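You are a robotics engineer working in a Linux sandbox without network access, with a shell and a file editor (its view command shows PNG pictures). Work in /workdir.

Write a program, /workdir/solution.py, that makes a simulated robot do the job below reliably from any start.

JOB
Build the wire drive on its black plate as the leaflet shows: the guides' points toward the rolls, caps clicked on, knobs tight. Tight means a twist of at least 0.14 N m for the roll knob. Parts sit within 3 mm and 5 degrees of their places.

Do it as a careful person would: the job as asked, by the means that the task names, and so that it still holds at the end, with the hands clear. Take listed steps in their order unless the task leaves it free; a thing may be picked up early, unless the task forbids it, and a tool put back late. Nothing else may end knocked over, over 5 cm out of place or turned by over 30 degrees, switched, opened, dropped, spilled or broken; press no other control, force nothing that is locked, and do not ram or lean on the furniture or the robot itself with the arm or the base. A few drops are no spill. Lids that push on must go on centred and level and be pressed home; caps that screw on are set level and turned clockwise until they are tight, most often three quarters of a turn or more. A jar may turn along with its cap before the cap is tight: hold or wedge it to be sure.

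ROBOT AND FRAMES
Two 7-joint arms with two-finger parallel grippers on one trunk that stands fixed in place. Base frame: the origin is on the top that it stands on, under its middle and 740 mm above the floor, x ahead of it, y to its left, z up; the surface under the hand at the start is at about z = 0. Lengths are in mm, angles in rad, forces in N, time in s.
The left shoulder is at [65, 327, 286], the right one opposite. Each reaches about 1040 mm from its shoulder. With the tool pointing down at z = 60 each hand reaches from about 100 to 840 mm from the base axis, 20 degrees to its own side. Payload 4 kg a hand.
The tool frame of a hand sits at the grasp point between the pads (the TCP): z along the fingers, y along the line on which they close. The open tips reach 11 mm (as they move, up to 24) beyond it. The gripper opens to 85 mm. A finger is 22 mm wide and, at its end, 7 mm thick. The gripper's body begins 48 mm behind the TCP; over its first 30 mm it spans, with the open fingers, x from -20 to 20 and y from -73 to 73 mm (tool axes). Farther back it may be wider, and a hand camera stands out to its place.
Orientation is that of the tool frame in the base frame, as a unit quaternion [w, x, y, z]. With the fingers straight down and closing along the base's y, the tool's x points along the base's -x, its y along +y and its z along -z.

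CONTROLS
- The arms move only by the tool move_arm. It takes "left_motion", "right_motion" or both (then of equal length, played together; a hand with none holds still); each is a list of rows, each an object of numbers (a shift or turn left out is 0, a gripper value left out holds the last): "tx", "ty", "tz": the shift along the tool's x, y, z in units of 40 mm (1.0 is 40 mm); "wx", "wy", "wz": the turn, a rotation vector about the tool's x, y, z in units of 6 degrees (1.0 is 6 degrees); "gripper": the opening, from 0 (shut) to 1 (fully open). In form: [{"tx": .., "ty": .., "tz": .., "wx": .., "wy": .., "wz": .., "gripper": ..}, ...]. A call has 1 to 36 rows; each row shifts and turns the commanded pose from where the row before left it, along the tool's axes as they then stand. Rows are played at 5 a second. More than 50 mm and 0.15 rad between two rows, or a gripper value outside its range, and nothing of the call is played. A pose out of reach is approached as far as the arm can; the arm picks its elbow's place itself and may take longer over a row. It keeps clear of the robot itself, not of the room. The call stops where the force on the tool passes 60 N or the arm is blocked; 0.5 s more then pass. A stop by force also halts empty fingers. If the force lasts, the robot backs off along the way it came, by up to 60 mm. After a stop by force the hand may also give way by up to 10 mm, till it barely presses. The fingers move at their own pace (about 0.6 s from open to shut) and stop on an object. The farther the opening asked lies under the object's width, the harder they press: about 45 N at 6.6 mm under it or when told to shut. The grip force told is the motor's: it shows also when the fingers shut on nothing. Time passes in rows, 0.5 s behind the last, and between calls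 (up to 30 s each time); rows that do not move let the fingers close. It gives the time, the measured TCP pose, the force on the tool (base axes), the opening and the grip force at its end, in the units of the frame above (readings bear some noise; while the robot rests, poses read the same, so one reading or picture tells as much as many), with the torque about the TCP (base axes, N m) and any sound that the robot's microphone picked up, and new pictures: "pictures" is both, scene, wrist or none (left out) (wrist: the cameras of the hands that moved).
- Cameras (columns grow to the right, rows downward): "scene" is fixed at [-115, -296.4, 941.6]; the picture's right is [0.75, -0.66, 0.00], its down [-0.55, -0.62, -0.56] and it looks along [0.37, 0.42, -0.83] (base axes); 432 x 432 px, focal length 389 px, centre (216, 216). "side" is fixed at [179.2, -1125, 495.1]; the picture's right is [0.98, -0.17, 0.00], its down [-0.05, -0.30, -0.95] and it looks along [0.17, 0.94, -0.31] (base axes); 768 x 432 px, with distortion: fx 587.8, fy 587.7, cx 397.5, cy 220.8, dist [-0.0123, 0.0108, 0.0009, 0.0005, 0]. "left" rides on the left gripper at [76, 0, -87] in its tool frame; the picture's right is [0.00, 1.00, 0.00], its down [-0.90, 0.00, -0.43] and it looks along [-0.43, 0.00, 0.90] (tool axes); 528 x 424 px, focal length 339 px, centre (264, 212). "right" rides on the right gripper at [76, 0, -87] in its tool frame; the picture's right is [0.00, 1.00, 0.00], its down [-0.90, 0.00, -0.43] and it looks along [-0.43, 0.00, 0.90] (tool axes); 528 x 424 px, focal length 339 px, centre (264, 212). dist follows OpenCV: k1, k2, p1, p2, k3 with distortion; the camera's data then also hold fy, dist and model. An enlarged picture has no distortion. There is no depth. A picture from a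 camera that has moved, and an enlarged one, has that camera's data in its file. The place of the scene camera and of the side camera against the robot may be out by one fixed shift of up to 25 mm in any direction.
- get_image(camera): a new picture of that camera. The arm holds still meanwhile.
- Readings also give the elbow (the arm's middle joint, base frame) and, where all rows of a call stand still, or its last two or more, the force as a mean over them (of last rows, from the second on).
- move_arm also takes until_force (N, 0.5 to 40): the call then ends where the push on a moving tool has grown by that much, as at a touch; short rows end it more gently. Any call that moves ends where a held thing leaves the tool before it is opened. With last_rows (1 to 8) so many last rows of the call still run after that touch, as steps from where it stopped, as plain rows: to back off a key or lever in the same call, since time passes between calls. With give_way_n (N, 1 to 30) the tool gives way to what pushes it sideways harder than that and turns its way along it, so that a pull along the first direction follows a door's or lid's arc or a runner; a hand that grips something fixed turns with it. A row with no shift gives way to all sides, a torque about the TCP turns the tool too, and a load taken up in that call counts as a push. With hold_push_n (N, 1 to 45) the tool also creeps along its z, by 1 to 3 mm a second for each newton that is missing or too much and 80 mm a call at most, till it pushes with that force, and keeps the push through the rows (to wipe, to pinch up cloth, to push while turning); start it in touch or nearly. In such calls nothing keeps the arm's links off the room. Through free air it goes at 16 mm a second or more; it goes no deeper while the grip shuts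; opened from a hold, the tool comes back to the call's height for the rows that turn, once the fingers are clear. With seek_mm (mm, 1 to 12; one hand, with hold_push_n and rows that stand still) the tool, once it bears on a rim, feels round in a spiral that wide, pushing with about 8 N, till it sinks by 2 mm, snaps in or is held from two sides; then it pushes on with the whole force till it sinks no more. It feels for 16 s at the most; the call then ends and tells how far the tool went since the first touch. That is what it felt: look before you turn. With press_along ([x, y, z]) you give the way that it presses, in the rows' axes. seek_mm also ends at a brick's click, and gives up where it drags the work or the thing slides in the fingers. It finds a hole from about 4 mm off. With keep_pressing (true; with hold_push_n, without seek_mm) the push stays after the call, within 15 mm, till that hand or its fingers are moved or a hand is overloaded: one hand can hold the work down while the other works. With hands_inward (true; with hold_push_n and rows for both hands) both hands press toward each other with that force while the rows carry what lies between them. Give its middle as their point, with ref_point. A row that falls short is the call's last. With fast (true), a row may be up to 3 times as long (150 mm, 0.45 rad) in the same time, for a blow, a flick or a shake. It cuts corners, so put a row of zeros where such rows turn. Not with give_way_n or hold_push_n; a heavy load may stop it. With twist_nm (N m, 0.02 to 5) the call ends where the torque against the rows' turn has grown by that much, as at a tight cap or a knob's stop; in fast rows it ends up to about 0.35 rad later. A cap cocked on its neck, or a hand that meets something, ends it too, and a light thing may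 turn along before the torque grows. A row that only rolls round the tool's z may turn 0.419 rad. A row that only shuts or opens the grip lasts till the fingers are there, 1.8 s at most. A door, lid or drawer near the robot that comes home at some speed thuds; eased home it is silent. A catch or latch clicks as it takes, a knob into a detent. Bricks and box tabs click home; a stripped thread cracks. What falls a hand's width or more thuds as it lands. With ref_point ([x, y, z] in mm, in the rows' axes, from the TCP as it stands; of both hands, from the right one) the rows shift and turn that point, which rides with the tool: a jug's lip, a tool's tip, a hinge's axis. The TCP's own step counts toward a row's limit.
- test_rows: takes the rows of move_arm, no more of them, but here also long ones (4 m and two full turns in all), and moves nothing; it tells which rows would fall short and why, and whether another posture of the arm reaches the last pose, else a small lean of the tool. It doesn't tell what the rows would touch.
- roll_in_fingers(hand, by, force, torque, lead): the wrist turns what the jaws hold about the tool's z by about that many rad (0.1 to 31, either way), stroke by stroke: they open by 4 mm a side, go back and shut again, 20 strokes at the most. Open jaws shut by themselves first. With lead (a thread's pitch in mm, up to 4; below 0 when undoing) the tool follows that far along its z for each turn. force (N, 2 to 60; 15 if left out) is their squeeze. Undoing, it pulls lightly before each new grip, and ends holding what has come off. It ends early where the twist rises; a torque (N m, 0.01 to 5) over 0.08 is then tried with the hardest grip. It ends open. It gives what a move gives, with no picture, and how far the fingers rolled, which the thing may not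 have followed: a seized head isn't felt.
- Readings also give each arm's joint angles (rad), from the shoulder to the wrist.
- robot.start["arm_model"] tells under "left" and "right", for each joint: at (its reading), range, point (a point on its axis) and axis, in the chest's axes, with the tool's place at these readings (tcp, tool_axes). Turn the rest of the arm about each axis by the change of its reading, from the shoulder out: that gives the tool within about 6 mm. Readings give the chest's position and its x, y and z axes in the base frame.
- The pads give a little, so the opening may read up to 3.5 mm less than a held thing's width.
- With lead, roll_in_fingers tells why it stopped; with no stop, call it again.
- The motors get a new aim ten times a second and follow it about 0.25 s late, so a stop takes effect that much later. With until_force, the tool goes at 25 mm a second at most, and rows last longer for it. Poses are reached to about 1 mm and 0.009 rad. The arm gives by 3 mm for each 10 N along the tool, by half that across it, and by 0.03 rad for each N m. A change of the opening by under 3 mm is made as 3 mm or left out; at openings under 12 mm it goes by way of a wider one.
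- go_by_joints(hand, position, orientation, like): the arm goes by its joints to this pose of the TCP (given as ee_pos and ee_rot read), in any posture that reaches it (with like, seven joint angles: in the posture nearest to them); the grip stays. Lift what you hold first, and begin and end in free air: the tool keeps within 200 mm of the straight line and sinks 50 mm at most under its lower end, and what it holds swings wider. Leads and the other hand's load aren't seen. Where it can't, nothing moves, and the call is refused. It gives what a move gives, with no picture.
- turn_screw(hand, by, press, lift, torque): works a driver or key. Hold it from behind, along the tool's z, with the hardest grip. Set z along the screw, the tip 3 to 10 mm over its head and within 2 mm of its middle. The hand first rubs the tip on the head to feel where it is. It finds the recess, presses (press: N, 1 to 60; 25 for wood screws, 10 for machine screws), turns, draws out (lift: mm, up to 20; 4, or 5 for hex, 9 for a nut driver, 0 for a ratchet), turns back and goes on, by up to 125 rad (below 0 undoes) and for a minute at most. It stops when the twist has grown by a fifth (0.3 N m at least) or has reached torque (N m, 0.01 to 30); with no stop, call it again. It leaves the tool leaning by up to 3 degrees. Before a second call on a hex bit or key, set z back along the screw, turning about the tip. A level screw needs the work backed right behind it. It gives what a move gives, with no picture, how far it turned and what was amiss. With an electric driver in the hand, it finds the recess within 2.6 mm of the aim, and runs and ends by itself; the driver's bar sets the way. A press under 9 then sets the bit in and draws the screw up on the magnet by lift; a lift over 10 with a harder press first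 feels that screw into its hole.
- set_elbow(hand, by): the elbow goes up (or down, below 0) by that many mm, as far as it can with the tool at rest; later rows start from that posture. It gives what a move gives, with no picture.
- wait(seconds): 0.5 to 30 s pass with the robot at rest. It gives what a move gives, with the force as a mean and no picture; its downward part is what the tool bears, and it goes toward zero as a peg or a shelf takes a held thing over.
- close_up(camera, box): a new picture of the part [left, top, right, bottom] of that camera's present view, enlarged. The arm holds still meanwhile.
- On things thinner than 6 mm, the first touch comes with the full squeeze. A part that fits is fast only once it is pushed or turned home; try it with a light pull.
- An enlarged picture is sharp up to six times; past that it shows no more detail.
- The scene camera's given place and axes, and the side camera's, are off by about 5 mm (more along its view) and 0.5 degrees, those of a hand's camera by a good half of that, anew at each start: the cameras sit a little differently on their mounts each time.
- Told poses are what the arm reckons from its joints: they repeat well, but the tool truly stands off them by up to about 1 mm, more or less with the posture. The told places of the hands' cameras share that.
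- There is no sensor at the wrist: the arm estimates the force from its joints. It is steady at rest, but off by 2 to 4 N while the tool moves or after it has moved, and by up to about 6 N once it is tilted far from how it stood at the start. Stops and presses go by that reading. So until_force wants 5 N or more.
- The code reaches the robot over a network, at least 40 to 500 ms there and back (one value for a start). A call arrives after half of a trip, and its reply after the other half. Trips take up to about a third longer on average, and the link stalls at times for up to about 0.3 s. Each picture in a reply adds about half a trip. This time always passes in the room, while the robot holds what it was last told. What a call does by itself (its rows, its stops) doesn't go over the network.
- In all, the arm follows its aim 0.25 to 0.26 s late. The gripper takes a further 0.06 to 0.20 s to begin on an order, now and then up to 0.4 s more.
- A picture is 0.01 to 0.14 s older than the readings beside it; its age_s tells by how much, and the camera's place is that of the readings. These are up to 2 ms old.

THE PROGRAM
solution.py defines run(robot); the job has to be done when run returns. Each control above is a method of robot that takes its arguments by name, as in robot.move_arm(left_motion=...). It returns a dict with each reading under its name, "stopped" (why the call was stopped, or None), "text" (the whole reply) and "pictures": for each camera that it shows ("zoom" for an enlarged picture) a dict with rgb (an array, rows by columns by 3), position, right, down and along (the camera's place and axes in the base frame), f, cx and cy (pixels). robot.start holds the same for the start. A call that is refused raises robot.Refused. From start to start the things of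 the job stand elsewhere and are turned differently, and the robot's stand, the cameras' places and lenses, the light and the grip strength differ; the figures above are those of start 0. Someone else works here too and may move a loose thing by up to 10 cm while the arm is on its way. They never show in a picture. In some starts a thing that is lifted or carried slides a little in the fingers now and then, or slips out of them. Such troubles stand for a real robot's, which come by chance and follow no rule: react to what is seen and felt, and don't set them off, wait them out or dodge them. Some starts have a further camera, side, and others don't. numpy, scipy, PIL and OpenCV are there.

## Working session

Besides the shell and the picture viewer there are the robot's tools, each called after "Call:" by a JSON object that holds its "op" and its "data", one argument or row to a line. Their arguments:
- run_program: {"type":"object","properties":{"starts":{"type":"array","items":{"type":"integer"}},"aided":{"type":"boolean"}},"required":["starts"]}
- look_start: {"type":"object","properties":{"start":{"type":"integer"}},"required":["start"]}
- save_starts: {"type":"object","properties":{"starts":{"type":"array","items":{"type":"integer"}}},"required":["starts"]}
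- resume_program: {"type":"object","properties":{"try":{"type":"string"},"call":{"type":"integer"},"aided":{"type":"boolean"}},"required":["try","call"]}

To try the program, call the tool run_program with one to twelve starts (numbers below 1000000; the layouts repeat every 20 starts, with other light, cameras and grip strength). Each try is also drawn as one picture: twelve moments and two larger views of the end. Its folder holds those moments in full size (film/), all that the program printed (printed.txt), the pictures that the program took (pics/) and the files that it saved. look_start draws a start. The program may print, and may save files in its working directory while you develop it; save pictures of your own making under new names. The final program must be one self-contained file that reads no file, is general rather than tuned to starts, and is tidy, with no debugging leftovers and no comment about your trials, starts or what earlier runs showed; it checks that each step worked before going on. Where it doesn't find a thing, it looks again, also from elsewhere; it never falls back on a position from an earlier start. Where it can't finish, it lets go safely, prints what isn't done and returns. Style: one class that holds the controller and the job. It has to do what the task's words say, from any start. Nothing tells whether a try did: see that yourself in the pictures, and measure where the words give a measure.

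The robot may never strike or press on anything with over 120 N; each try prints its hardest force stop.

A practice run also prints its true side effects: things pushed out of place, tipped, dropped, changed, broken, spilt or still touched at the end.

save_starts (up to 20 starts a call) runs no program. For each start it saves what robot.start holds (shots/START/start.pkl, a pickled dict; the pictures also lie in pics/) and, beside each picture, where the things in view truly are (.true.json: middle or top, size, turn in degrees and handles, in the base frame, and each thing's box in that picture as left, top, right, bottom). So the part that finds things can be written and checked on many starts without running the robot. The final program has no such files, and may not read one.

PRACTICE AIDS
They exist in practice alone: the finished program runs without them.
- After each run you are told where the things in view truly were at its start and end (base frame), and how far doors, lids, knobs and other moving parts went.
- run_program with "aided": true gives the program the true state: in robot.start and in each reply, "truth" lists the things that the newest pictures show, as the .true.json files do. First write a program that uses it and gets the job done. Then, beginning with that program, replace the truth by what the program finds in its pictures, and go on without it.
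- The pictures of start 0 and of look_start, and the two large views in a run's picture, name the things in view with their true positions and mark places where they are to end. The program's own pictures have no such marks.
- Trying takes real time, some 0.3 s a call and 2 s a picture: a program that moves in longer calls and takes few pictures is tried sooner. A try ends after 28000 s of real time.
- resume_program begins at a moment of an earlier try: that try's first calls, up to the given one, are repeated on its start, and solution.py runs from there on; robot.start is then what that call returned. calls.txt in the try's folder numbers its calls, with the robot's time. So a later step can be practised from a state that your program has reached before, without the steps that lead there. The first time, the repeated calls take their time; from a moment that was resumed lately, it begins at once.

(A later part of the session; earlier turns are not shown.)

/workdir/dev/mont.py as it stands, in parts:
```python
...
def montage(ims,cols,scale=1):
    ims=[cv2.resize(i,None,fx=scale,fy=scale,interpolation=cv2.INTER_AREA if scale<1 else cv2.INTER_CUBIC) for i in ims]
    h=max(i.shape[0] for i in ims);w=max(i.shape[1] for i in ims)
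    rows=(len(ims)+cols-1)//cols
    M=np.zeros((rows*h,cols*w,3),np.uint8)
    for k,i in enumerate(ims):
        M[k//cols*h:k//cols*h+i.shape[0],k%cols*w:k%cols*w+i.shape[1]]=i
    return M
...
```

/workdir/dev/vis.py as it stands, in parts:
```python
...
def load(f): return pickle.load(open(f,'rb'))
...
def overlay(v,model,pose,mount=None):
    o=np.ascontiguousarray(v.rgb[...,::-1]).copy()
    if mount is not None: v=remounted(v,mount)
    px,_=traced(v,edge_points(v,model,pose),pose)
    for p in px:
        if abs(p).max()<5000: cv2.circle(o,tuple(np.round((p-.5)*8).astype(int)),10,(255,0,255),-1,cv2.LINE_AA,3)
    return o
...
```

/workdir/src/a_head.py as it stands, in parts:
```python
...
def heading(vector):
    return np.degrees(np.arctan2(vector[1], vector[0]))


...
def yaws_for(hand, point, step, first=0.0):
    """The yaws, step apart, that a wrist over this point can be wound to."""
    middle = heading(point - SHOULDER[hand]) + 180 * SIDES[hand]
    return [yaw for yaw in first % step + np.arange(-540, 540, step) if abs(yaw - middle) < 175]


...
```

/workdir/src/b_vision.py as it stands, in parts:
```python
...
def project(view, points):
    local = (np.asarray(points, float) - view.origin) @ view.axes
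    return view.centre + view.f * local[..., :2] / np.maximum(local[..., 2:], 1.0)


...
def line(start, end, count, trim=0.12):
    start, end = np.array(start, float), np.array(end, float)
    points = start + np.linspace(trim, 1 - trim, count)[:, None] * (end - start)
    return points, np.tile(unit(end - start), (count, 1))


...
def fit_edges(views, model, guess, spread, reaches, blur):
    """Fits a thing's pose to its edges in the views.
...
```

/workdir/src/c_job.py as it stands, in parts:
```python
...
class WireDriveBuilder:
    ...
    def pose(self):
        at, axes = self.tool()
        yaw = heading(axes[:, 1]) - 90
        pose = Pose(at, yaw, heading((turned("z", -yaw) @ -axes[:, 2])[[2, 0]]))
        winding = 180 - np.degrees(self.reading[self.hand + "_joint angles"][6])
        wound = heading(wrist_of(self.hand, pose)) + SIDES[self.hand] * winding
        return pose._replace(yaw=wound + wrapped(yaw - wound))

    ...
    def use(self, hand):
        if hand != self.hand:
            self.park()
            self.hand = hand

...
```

View /workdir/runs/012_start0/film.png

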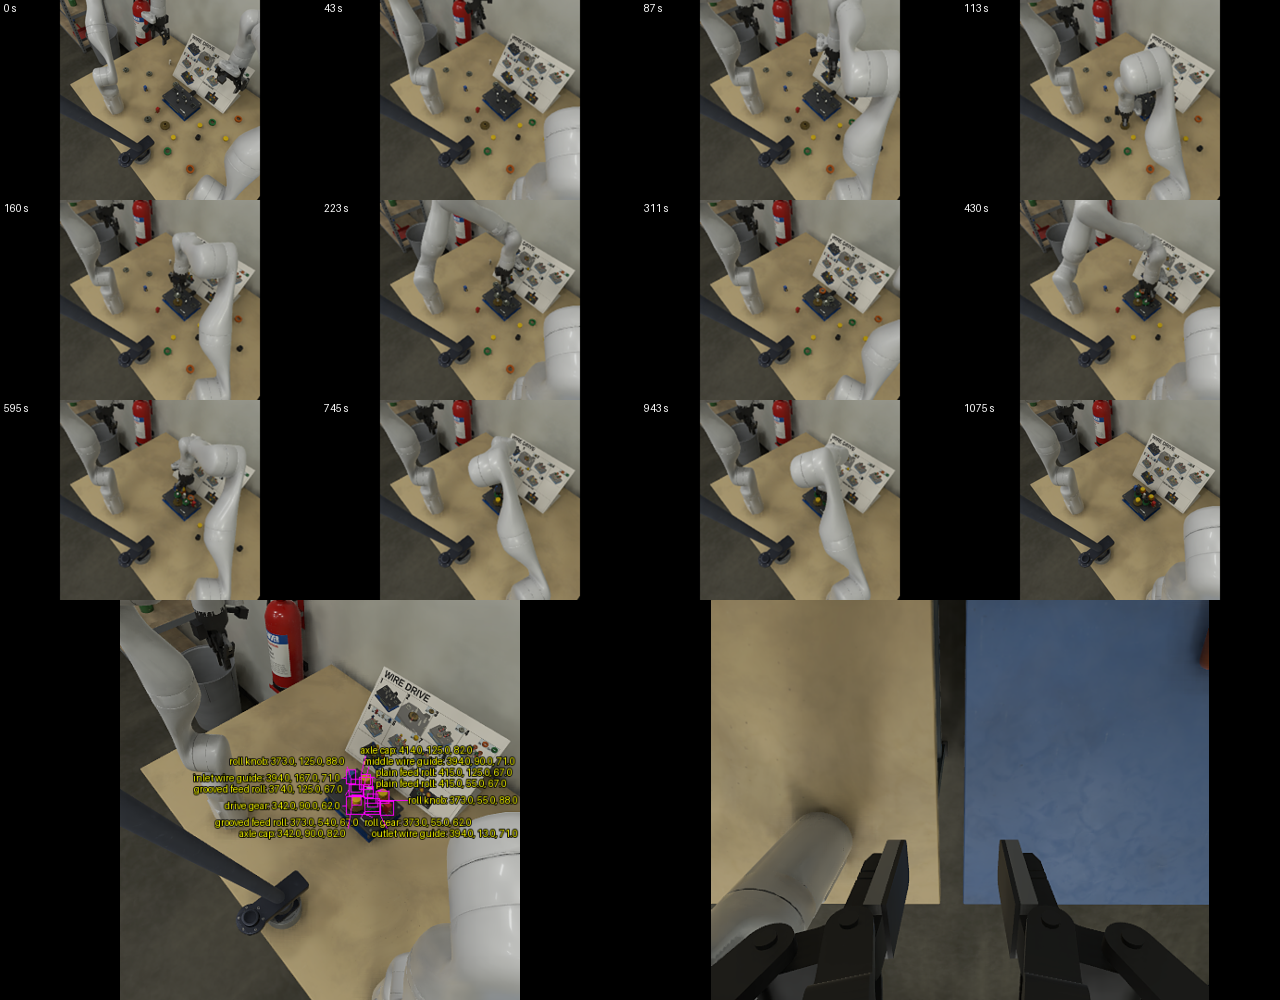

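```bash
cd /workdir; ls pics | head -50; ls runs/003*/pics runs/004*/pics | head -80; cat dev/mont.py
```

```text
runs/003_start0/pics:
000_left.json
000_left.png
000_right.json
000_right.png
000_scene.json
000_scene.png
000_side.json
000_side.png
002_right.json
002_right.png
003_zoom.json
003_zoom.png
004_right.json
004_right.png
006_zoom.json
006_zoom.png
007_right.json
007_right.png
008_zoom.json
008_zoom.png
009_zoom.json
009_zoom.png
010_zoom.json
010_zoom.png
011_zoom.json
011_zoom.png
012_zoom.json
012_zoom.png
013_zoom.json
013_zoom.png
014_zoom.json
014_zoom.png
016_right.json
016_right.png
017_zoom.json
017_zoom.png
018_right.json
018_right.png
020_zoom.json
020_zoom.png
021_zoom.json
021_zoom.png
022_zoom.json
022_zoom.png
023_zoom.json
023_zoom.png
024_zoom.json
024_zoom.png
025_zoom.json
025_zoom.png
026_zoom.json
026_zoom.png
027_right.json
027_right.png
028_zoom.json
028_zoom.png
029_right.json
029_right.png
031_zoom.json
031_zoom.png
032_right.json
032_right.png
033_zoom.json
033_zoom.png
034_right.json
034_right.png
036_zoom.json
036_zoom.png
037_right.json
037_right.png
038_zoom.json
038_zoom.png
039_right.json
039_right.png
041_zoom.json
041_zoom.png
042_right.json
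042_right.png
043_zoom.json
import cv2,numpy as np,sys
def montage(ims,cols,scale=1):
    ims=[cv2.resize(i,None,fx=scale,fy=scale,interpolation=cv2.INTER_AREA if scale<1 else cv2.INTER_CUBIC) for i in ims]
    h=max(i.shape[0] for i in ims);w=max(i.shape[1] for i in ims)
    rows=(len(ims)+cols-1)//cols
    M=np.zeros((rows*h,cols*w,3),np.uint8)
    for k,i in enumerate(ims):
        M[k//cols*h:k//cols*h+i.shape[0],k%cols*w:k%cols*w+i.shape[1]]=i
    return M
if __name__=='__main__':
    out=sys.argv[1];cols=int(sys.argv[2]);sc=float(sys.argv[3])
    cv2.imwrite(out,montage([cv2.imread(f) for f in sys.argv[4:]],cols,sc))
```

```bash
cd /workdir; sed -i 's/first % step + np.arange(-540, 540, step)/first % step + np.arange(-720, 720, step)/' src/a_head.py; cd runs/003_start0/pics; python3 /workdir/dev/mont.py /tmp/m.png 3 0.9 009_zoom.png 010_zoom.png 011_zoom.png 012_zoom.png 013_zoom.png 014_zoom.png 020_zoom.png 021_zoom.png 022_zoom.png; ls /tmp/*.png | head -80
```

```text
/tmp/m.png
```

View /tmp/m.png

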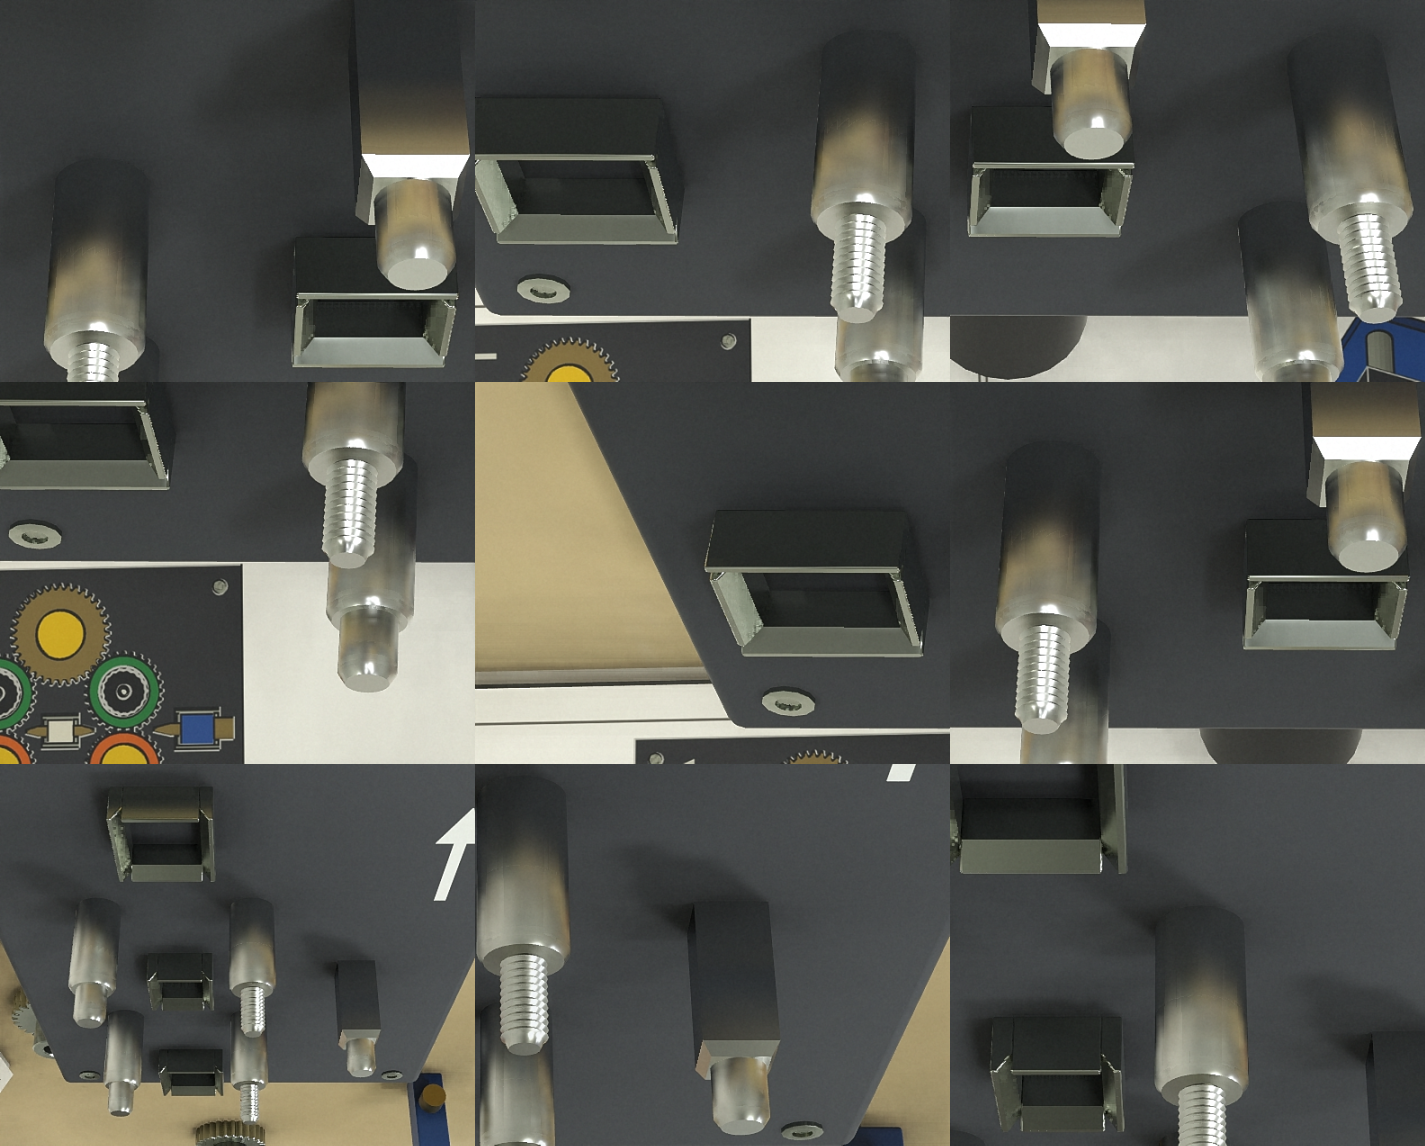

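```bash
cd /workdir/runs; ls 002*/pics | grep png | tr '\n' ' '; python3 /workdir/dev/mont.py /tmp/m.png 6 0.42 002*/pics/*.png
```

```text
000_left.png 000_right.png 000_scene.png 000_side.png 001_right.png 002_zoom.png 003_zoom.png 004_zoom.png 005_zoom.png 006_zoom.png 007_zoom.png 008_zoom.png 009_zoom.png 010_zoom.png 011_right.png 013_zoom.png 014_zoom.png 015_right.png 016_zoom.png 
```

View /tmp/m.png

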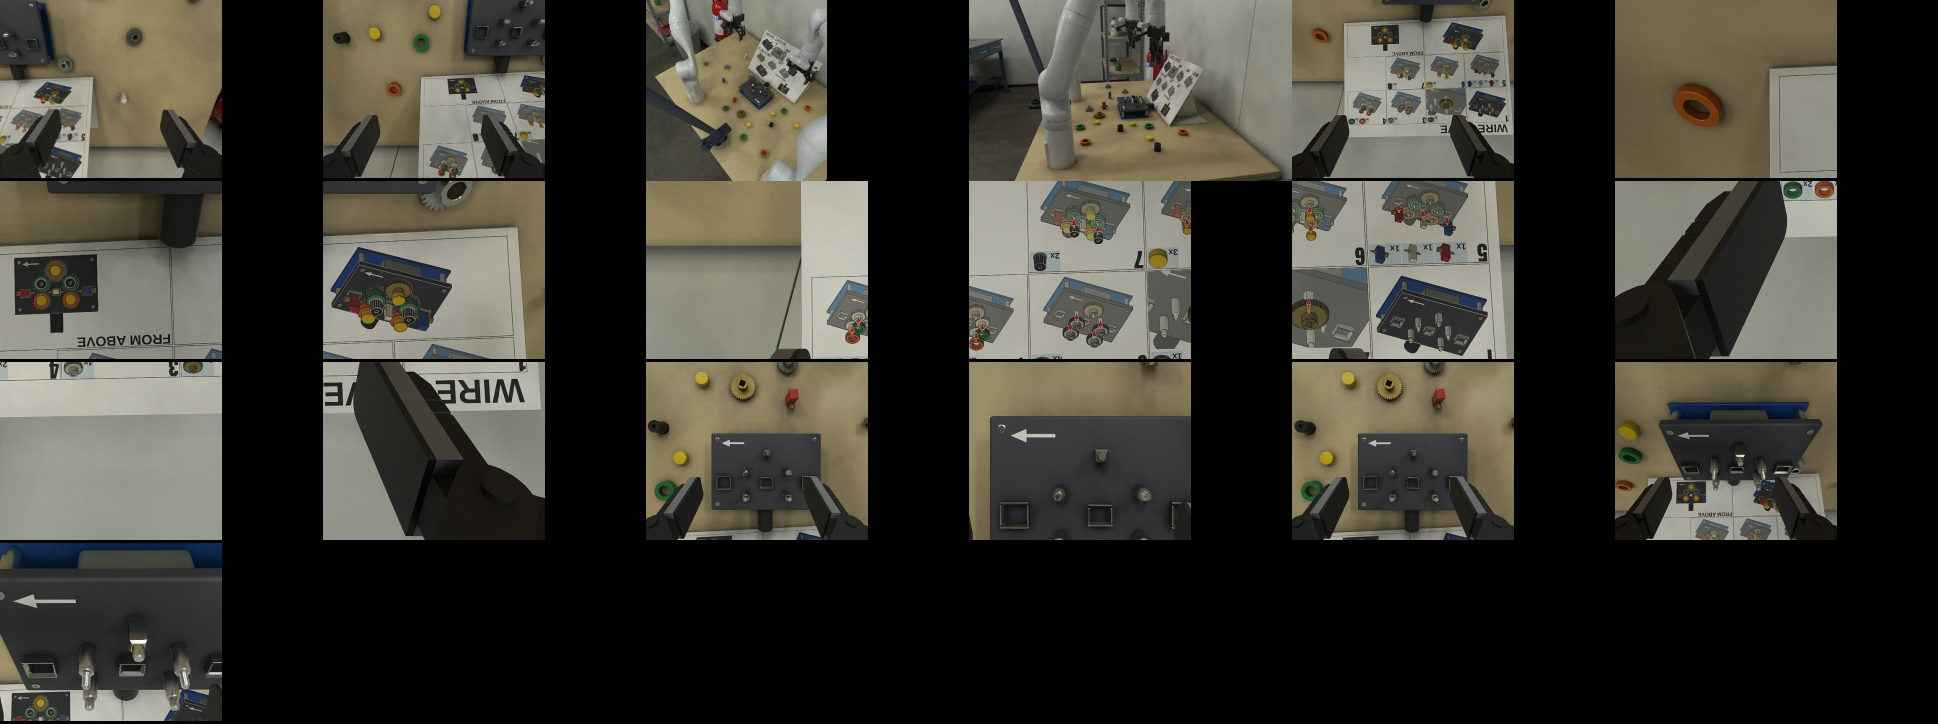

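```bash
cd /workdir/runs/002*/pics; python3 - <<'E'
import cv2,sys
sys.path.insert(0,'/workdir/dev')
from mont import montage
ims=[cv2.rotate(cv2.imread(f),cv2.ROTATE_180) for f in ('007_zoom.png','006_zoom.png','004_zoom.png','003_zoom.png')]
cv2.imwrite('/tmp/m.png',montage(ims,2,1.3))
E
```

```text
(no output)
```

View /tmp/m.png

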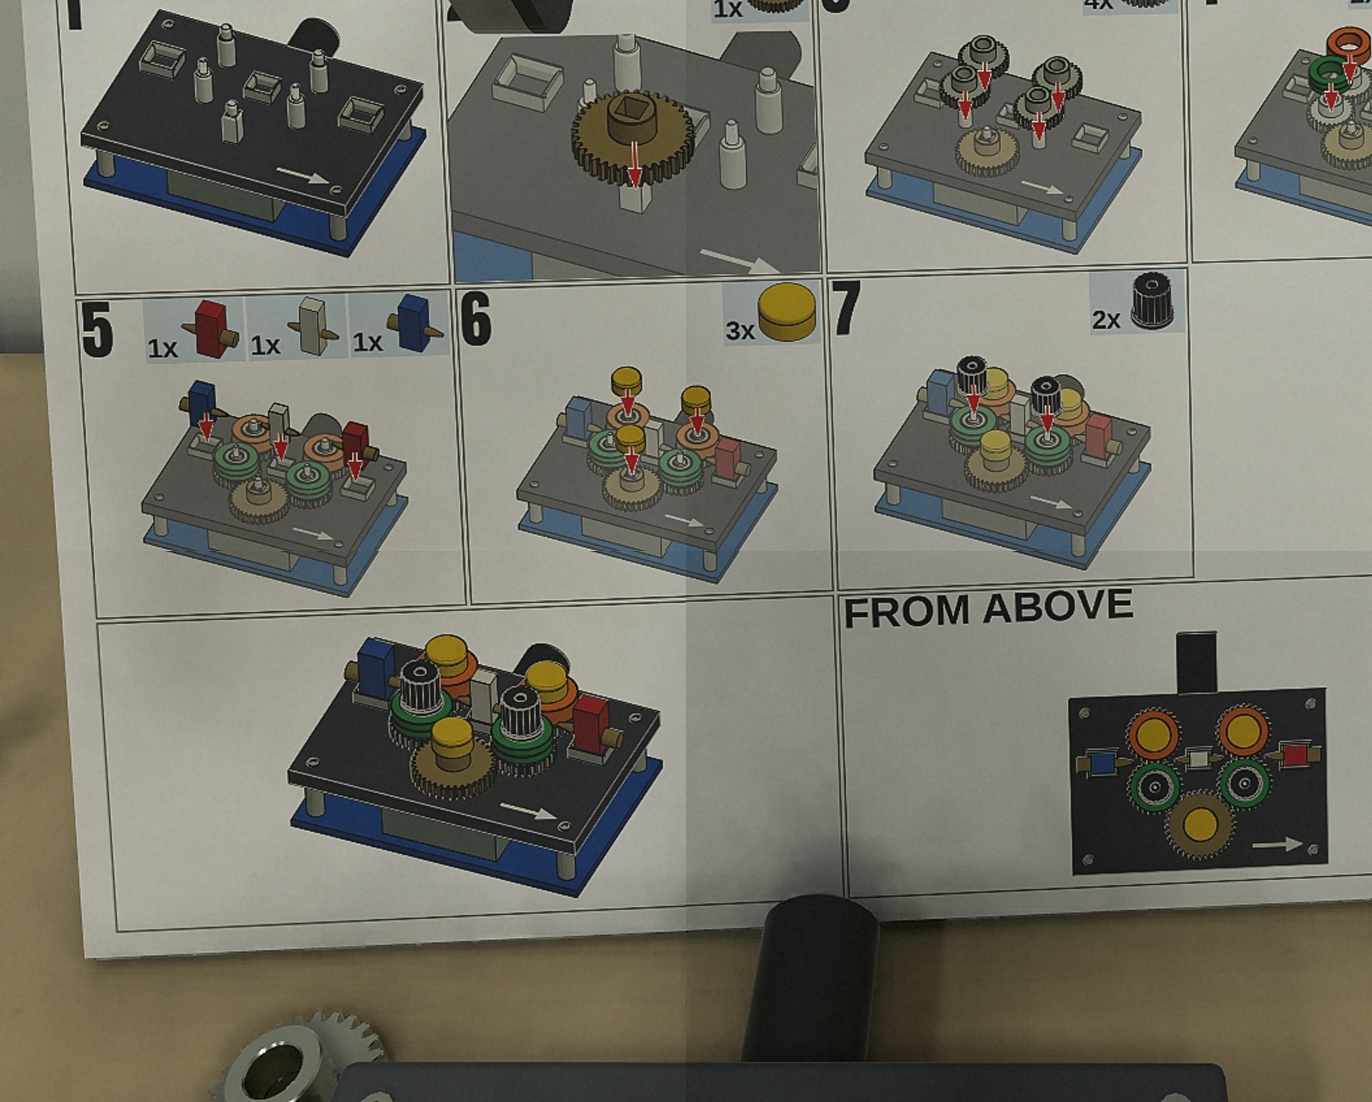

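```bash
cd /workdir; cat > /tmp/o1.py <<'E'
exec(open('/workdir/dev/vis.py').read())
F=load('data/fits_012.pkl')
for i,f in enumerate(F):
    if f['name']!='plate' and f['share']>0.65: print(i,f['n'],f['name'],f['state'][:6],round(f['share'],2))
sel=[f for f in F if f['name']!='plate' and f['share']>0.65]
seen={}
ims=[]
for f in sel:
    k=(f['name'],f['state'][2]>50)
    if k in seen or f['name'] not in sys.argv[1].split(','): continue
    seen[k]=1
    v=SimpleNamespace(**f['views'][0])
    ims.append(overlay(v,partial(part_edges,f['name']),f['state'][:6]))
cv2.imwrite('/tmp/m.png',montage(ims,2,1.3))
E
python3 /tmp/o1.py "drive gear,roll gear"
```

```text
2 56 drive gear [203.37  44.11   0.11  70.73   0.     0.  ] 0.99
3 64 drive gear [343.61  89.55 109.29  89.01   0.23   0.43] 0.99
5 74 roll gear [153.76 138.     0.12   0.     0.     0.  ] 0.97
8 82 roll gear [373.93 125.29 106.67  44.82   0.03  -0.06] 0.88
10 95 roll gear [381.45 407.33   0.02   0.     0.     0.  ] 0.97
13 103 roll gear [374.66  55.2  107.69  29.95   0.15   0.04] 0.84
15 114 roll gear [280.79 544.3    0.08   0.     0.     0.  ] 0.96
18 122 roll gear [413.15 124.9  108.11  44.51  -0.07   0.09] 0.8
20 132 roll gear [454.91 217.68   0.09   0.     0.     0.  ] 0.94
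23 140 roll gear [414.37  54.68 108.21 -14.87   0.07  -0.06] 0.77
25 150 plain roll [ 137.11 -216.36   -0.52    0.      0.      0.  ] 1.0
26 158 plain roll [414.41 125.04 108.    45.18   0.19  -0.2 ] 0.95
28 171 plain roll [ 552.21 -204.24   -0.55    0.      0.      0.  ] 0.95
29 179 plain roll [414.79  56.38 105.89  44.97  -0.46  -0.31] 1.0
31 189 grooved roll [ 421.81 -119.38   -0.29    0.      0.      0.  ] 1.0
32 197 grooved roll [372.7  124.81 106.54  60.4    0.3   -0.02] 0.87
34 211 grooved roll [113.29 -76.41  -0.44   0.     0.     0.  ] 1.0
35 219 grooved roll [373.51  56.24 107.06  75.09  -0.21  -0.33] 0.91
37 233 inlet guide [275.61 316.95  -0.08  88.81   0.     0.  ] 1.0
38 241 inlet guide [394.63 164.52 107.48  90.22  -0.01   0.24] 0.71
41 254 middle guide [554.52 384.65   0.14  71.67   0.     0.  ] 1.0
43 262 middle guide [395.08  89.91 105.85  84.8   -0.01   0.2 ] 0.82
45 276 outlet guide [231.79 142.51  -0.09 187.5    0.     0.  ] 0.96
46 284 outlet guide [394.07  15.26 108.11 -89.97   0.05   0.07] 0.69
48 294 cap [188.53 -40.63  -0.27   0.     0.     0.  ] 1.0
49 302 cap [414.21 125.2  108.58   0.     0.02   0.03] 0.96
51 312 cap [ 399.18 -231.4    -0.36    0.      0.      0.  ] 1.0
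52 320 cap [414.67  54.37 106.14  -0.16   0.15  -0.01] 0.98
54 330 cap [352.87 -86.05  -0.38   0.     0.     0.  ] 1.0
55 338 cap [342.87  89.36 106.7    0.    -0.04   0.02] 0.94
59 348 knob [ 409.51 -313.89   -0.16    0.      0.      0.  ] 0.97
60 356 knob [373.07 124.55 106.     0.    -0.55  -0.28] 0.97
64 368 knob [ 289.3  -129.1    -0.11    0.      0.      0.  ] 0.87
65 376 knob [373.41  55.74 107.27  -0.02   0.06   0.07] 0.86
```

View /tmp/m.png

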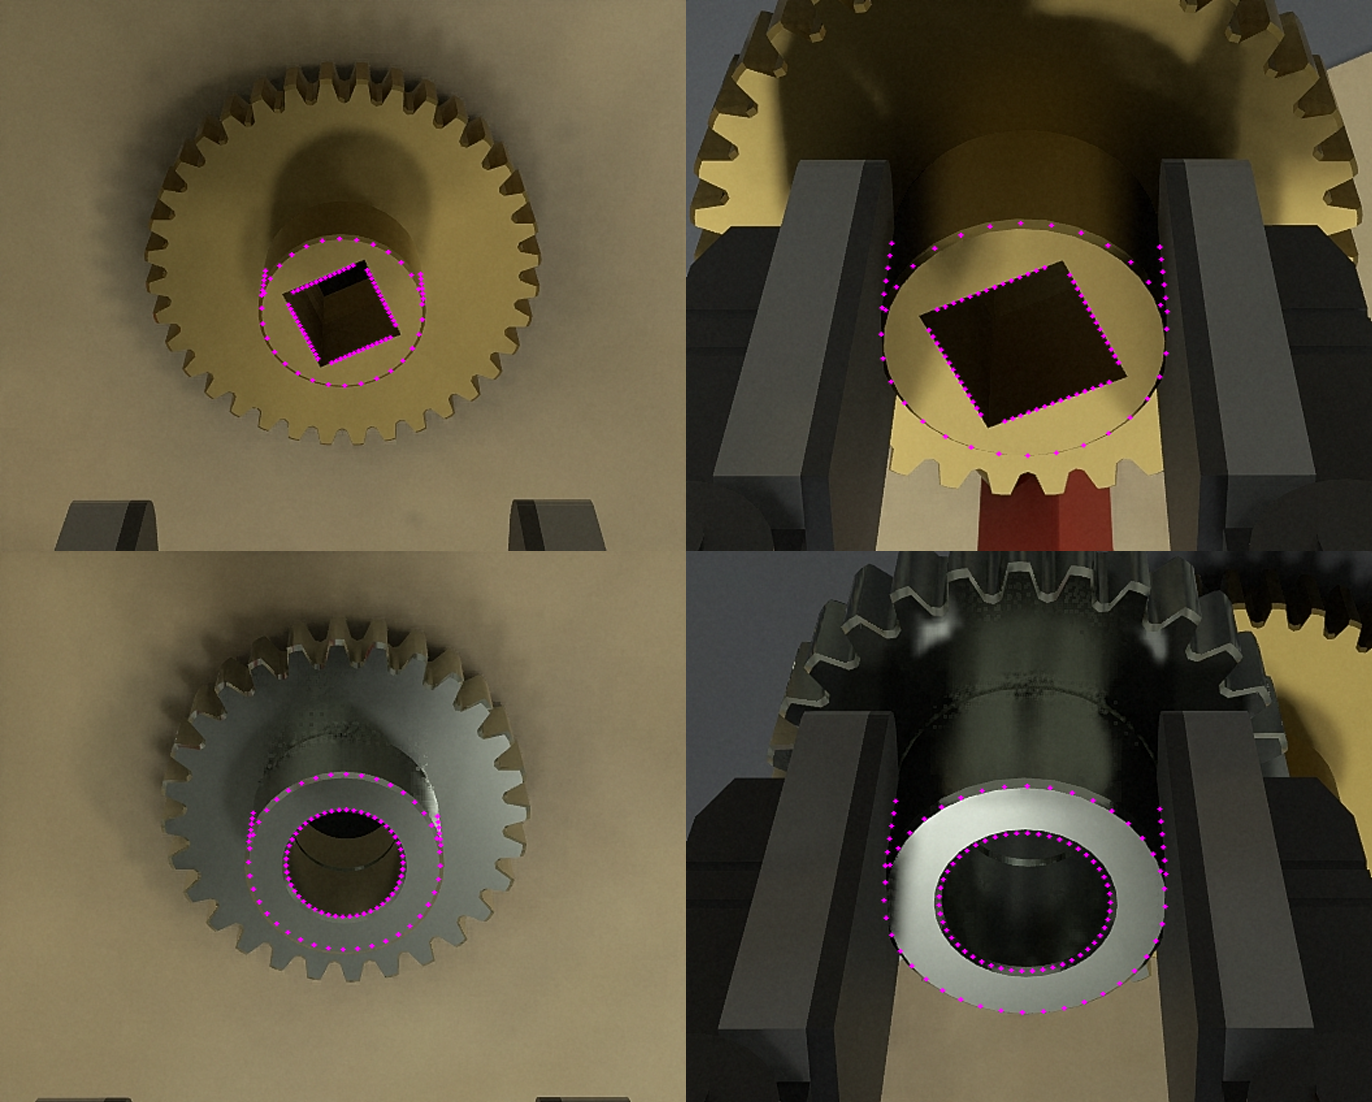

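```bash
cd /workdir; python3 /tmp/o1.py "plain roll,grooved roll" >/dev/null; cp /tmp/m.png /tmp/m1.png;  python3 /tmp/o1.py "cap,knob" >/dev/null; cp /tmp/m.png /tmp/m2.png
```

```text
(no output)
```

View /tmp/m1.png

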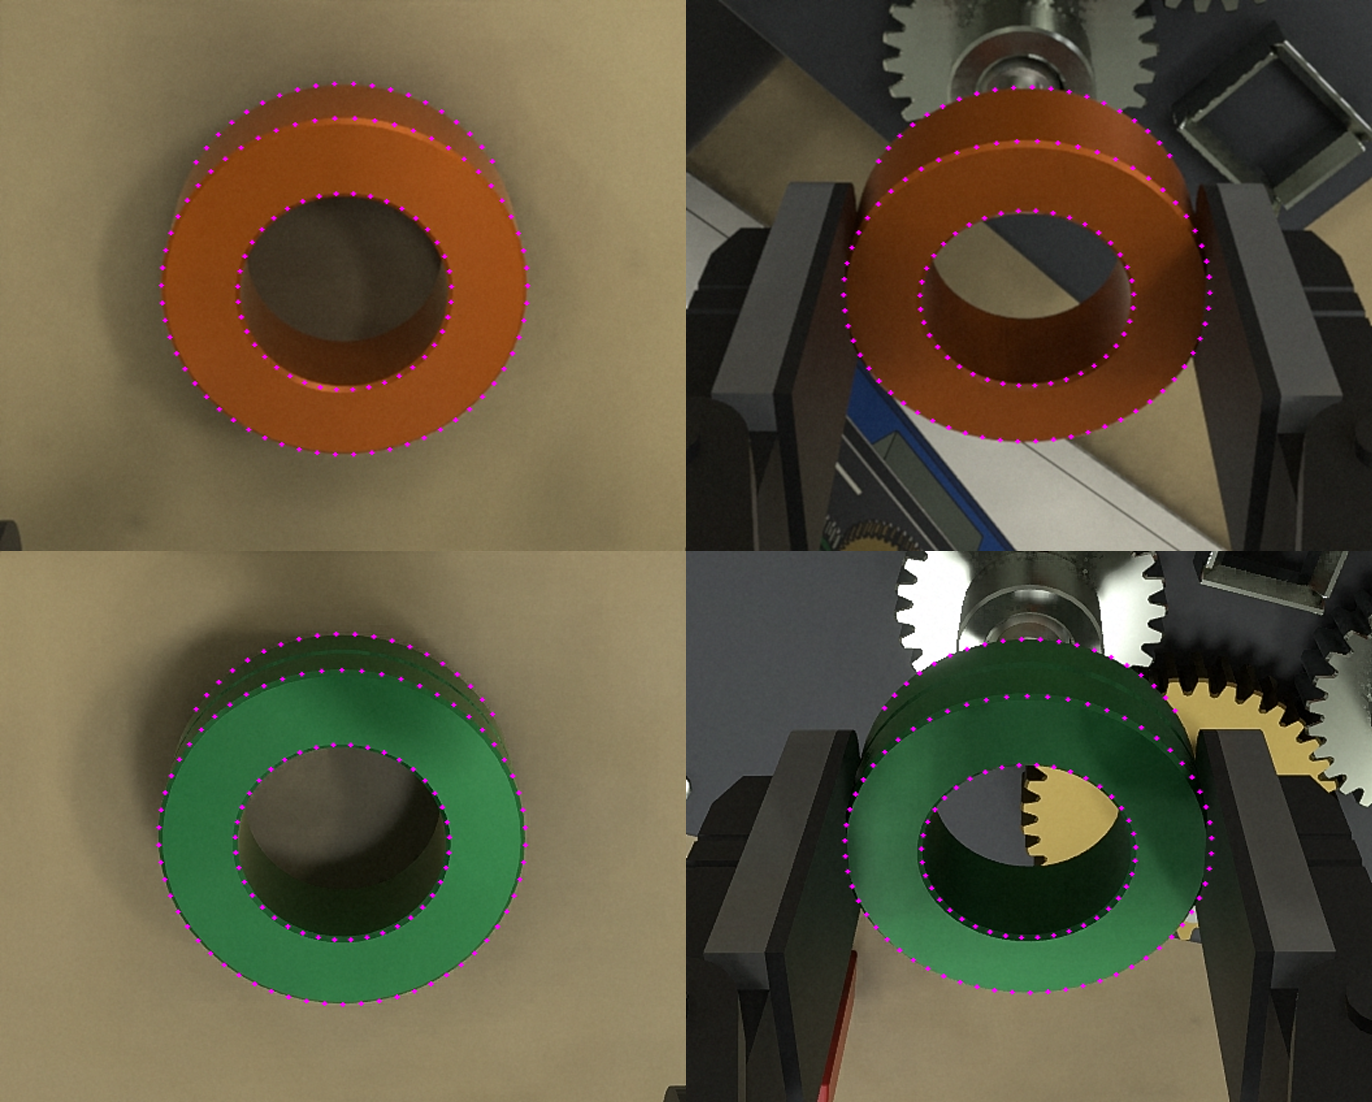

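View /tmp/m2.png

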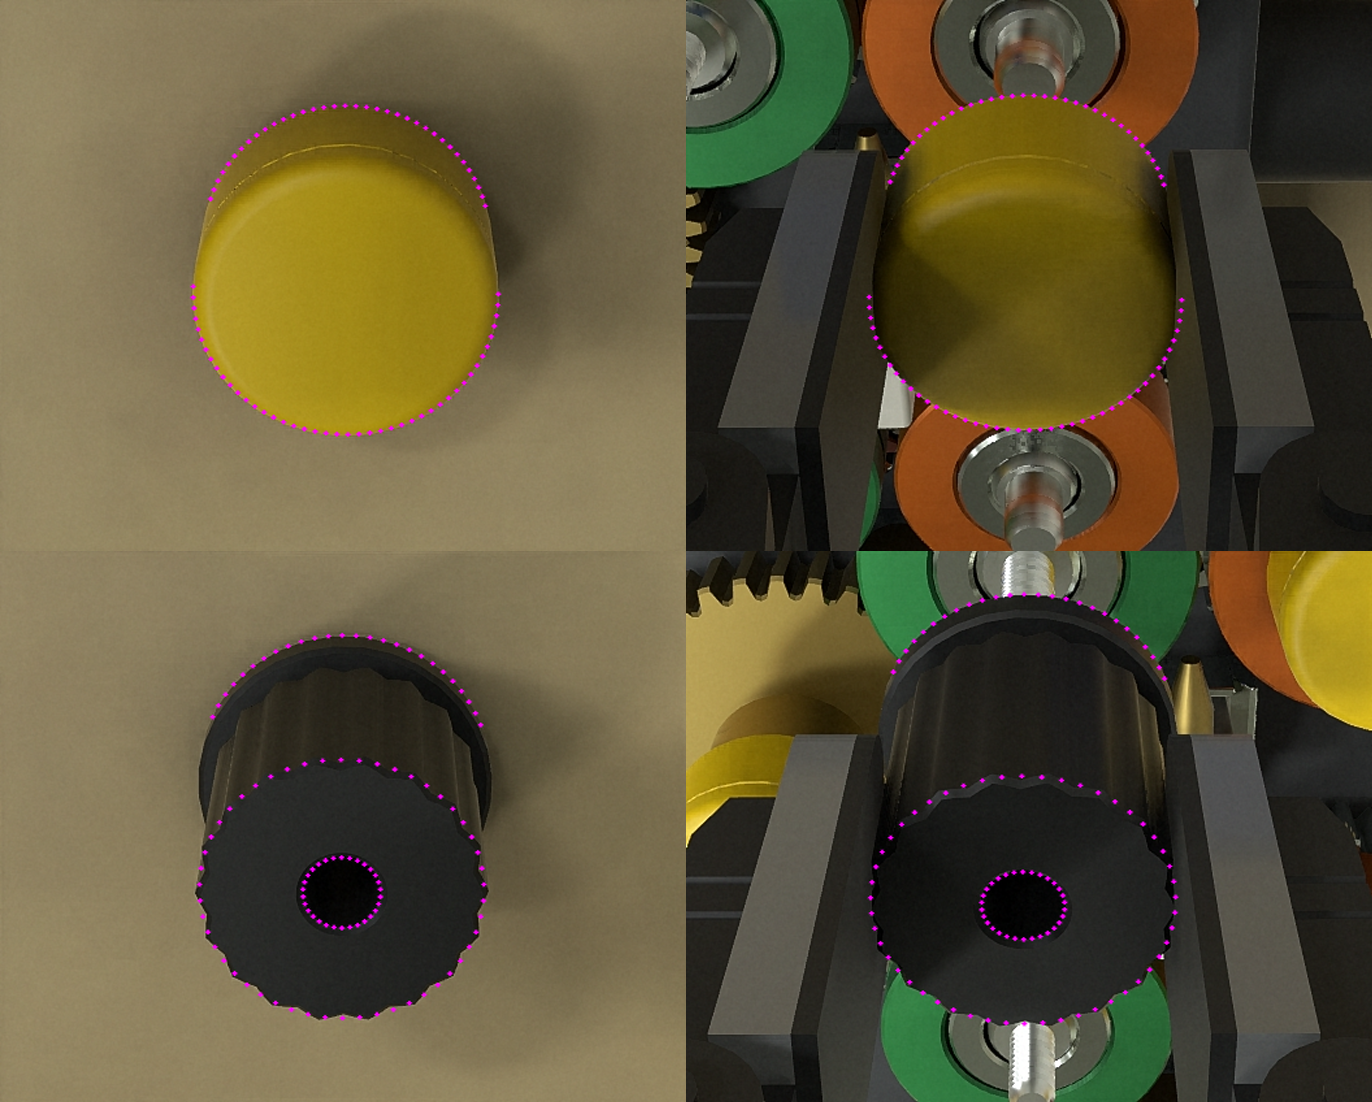

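```bash
cd /workdir; cat > /tmp/o2.py <<'E'
exec(open('/workdir/dev/vis.py').read())
import matplotlib; matplotlib.use('Agg')
E
python3 /tmp/o2.py; cat > /tmp/o2.py <<'E'
exec(open('/workdir/dev/vis.py').read())
F=load('data/fits_012.pkl')
def polar(v,pose,z,r0,r1):
    rs=np.arange(r0,r1,0.02); near=heading(v.origin-pose[:3]); an=np.radians(near+np.arange(-180,180,0.6))
    P=np.stack([rs[:,None]*np.cos(an),rs[:,None]*np.sin(an),np.zeros((len(rs),len(an)))+z],-1)+pose[:3]
    px=(project(v,P)-.5).astype(np.float32)
    im=cv2.remap(np.ascontiguousarray(v.rgb[...,::-1]),px[...,0],px[...,1],cv2.INTER_CUBIC)
    im=((im/255.)**0.6*255).astype(np.uint8)
    for r in np.arange(np.ceil(r0*2)/2,r1,0.5):
        y=int(round((r-r0)/0.02))
        for x in range(0,600,75): cv2.line(im,(x,y),(x+6,y),(255,0,255),1)
        cv2.putText(im,f'{r}',(8,y+4),0,0.35,(255,255,0),1)
    return im
ims=[]
for i,z,r0,r1 in eval(sys.argv[1]):
    f=F[i]; v=SimpleNamespace(**f['views'][0])
    g=np.array(f['guess'],float); g[:2]=f['state'][:2]; g[4:]=0
    s,sh=fit_edges([v],partial(part_edges,f['name']),g,[2,2,0,4*(f['name']=='drive gear')],(1.5,.9,.6),.15)
    print(i,f['name'],s[:6],sh)
    ims.append(polar(v,s,z,r0,r1))
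cv2.imwrite('/tmp/m.png',montage(ims,3,1))
E
python3 /tmp/o2.py "[(i,24,5,8.5) for i in (5,8,13,15,18,23)]+[(i,24,9,12.5) for i in (2,3,5,8,13,23)]+[(i,13,10,13.5) for i in (25,26,29,31,32,35)]+[(i,13,18,21.5) for i in (25,26,29,31,32,35)]"
```

```text
5 roll gear [153.71 138.03   0.     0.     0.     0.  ] 0.9705882352941176
8 roll gear [373.99 125.29 106.8   44.82   0.     0.  ] 0.8921568627450981
13 roll gear [374.62  55.41 107.3   29.95   0.     0.  ] 0.7941176470588235
15 roll gear [280.77 544.33   0.     0.     0.     0.  ] 0.9705882352941176
18 roll gear [412.72 125.22 107.3   44.51   0.     0.  ] 0.7352941176470589
23 roll gear [414.39  54.68 108.1  -14.87   0.     0.  ] 0.7941176470588235
2 drive gear [203.34  44.15   0.    71.     0.     0.  ] 0.9897959183673469
3 drive gear [342.9   89.92 108.1   89.5    0.     0.  ] 0.9489795918367347
5 roll gear [153.71 138.03   0.     0.     0.     0.  ] 0.9705882352941176
8 roll gear [373.99 125.29 106.8   44.82   0.     0.  ] 0.8921568627450981
13 roll gear [374.62  55.41 107.3   29.95   0.     0.  ] 0.7941176470588235
23 roll gear [414.39  54.68 108.1  -14.87   0.     0.  ] 0.7941176470588235
25 plain roll [ 136.96 -216.3     0.      0.      0.      0.  ] 0.9166666666666666
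26 plain roll [414.03 124.49 108.9   45.18   0.     0.  ] 0.9166666666666666
29 plain roll [414.97  56.21 106.6   44.97   0.     0.  ] 0.8083333333333333
31 grooved roll [ 421.84 -119.45    0.      0.      0.      0.  ] 0.975
32 grooved roll [373.03 124.97 107.3   60.4    0.     0.  ] 0.9
35 grooved roll [373.63  56.15 107.5   75.09   0.     0.  ] 0.8916666666666667
25 plain roll [ 136.96 -216.3     0.      0.      0.      0.  ] 0.9166666666666666
26 plain roll [414.03 124.49 108.9   45.18   0.     0.  ] 0.9166666666666666
29 plain roll [414.97  56.21 106.6   44.97   0.     0.  ] 0.8083333333333333
31 grooved roll [ 421.84 -119.45    0.      0.      0.      0.  ] 0.975
32 grooved roll [373.03 124.97 107.3   60.4    0.     0.  ] 0.9
35 grooved roll [373.63  56.15 107.5   75.09   0.     0.  ] 0.8916666666666667Traceback (most recent call last):
  File "/tmp/o2.py", line 2, in <module>
    import matplotlib; matplotlib.use('Agg')
    ^^^^^^^^^^^^^^^^^
ModuleNotFoundError: No module named 'matplotlib'
```

View /tmp/m.png

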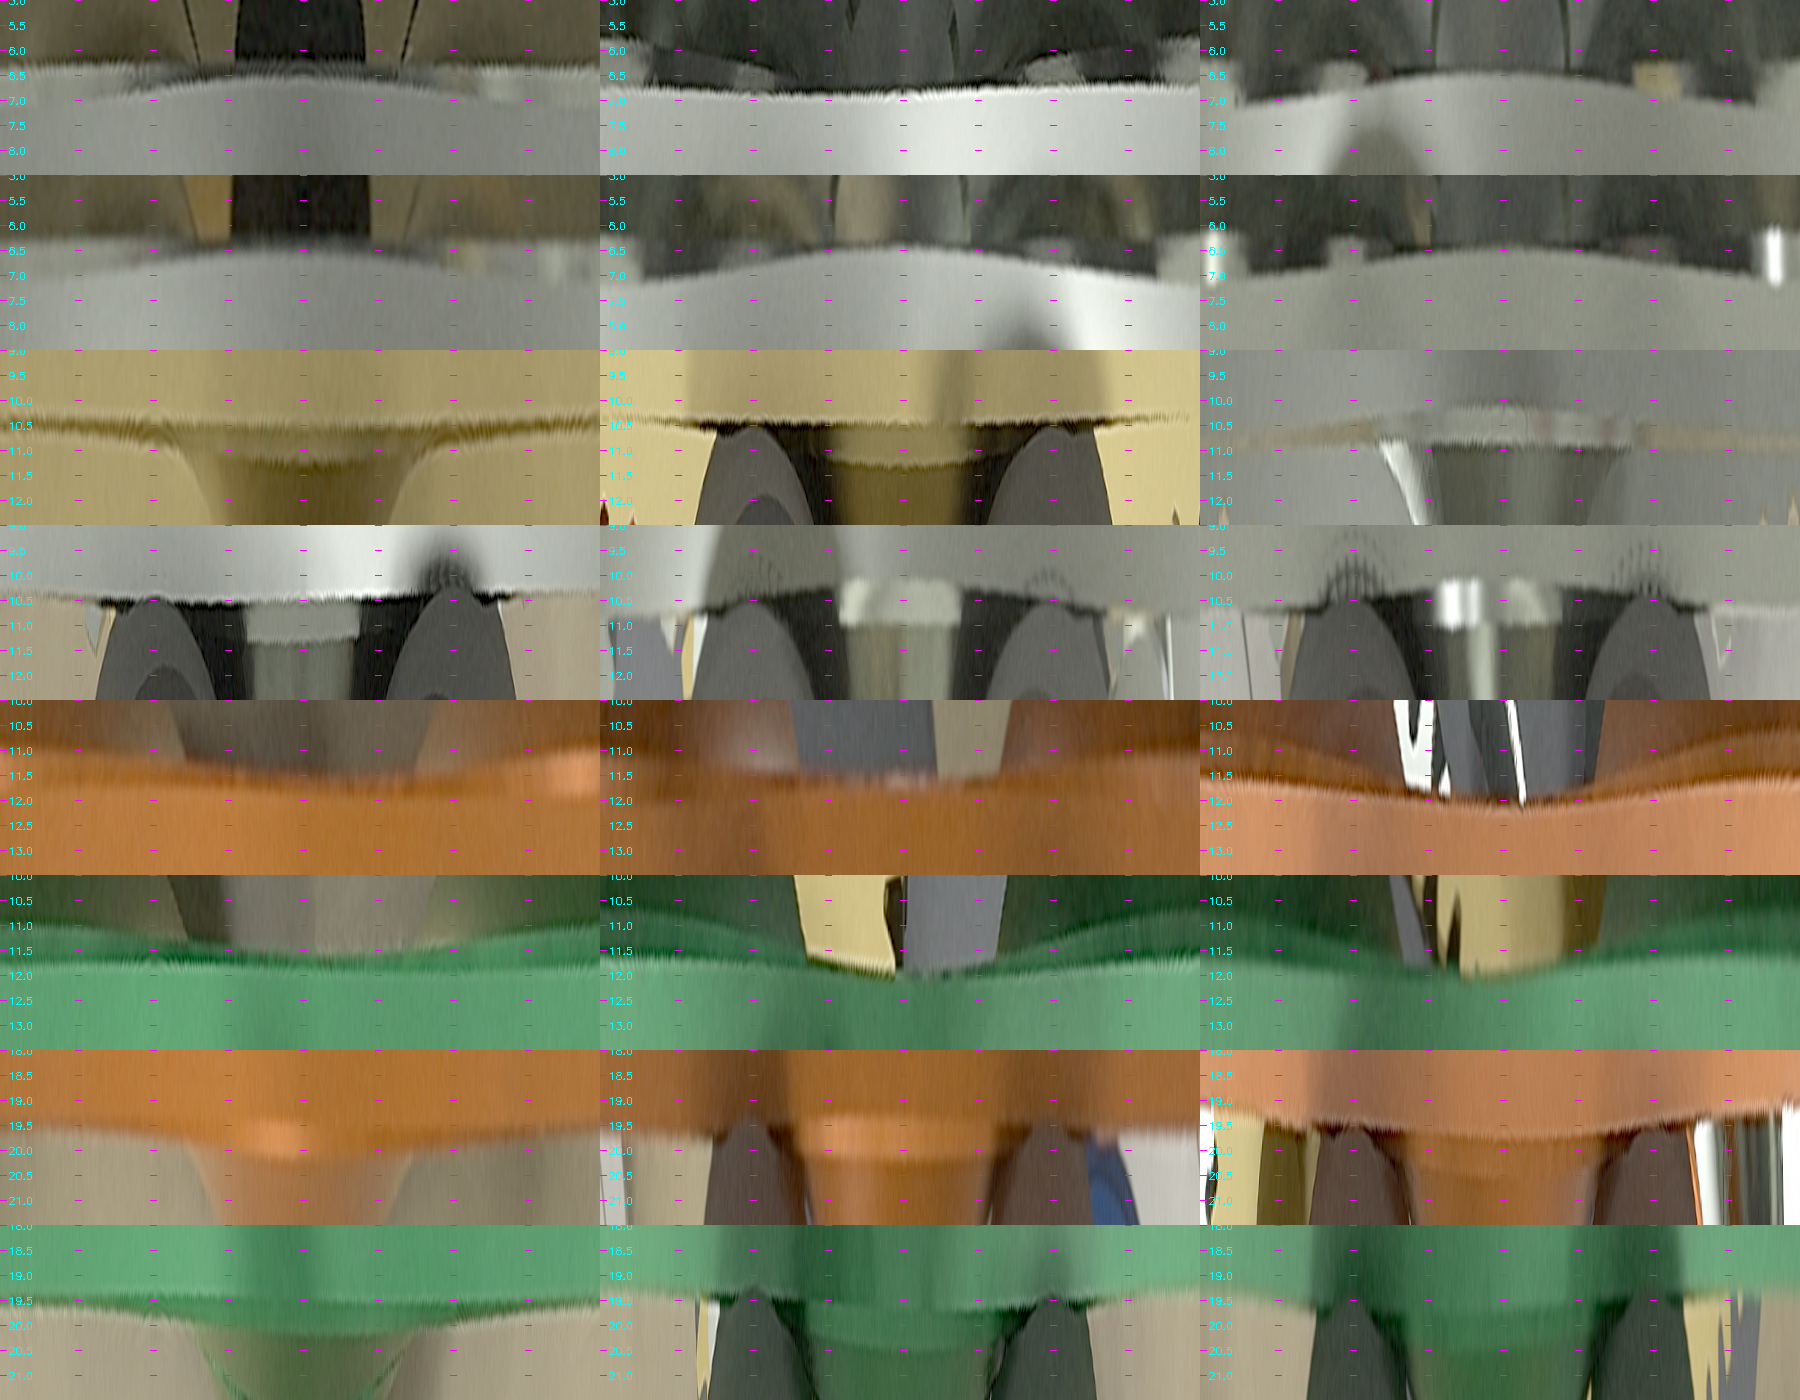

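```bash
cd /workdir; python3 /tmp/o1.py "inlet guide,middle guide,outlet guide" >/dev/null
```

```text
(no output)
```

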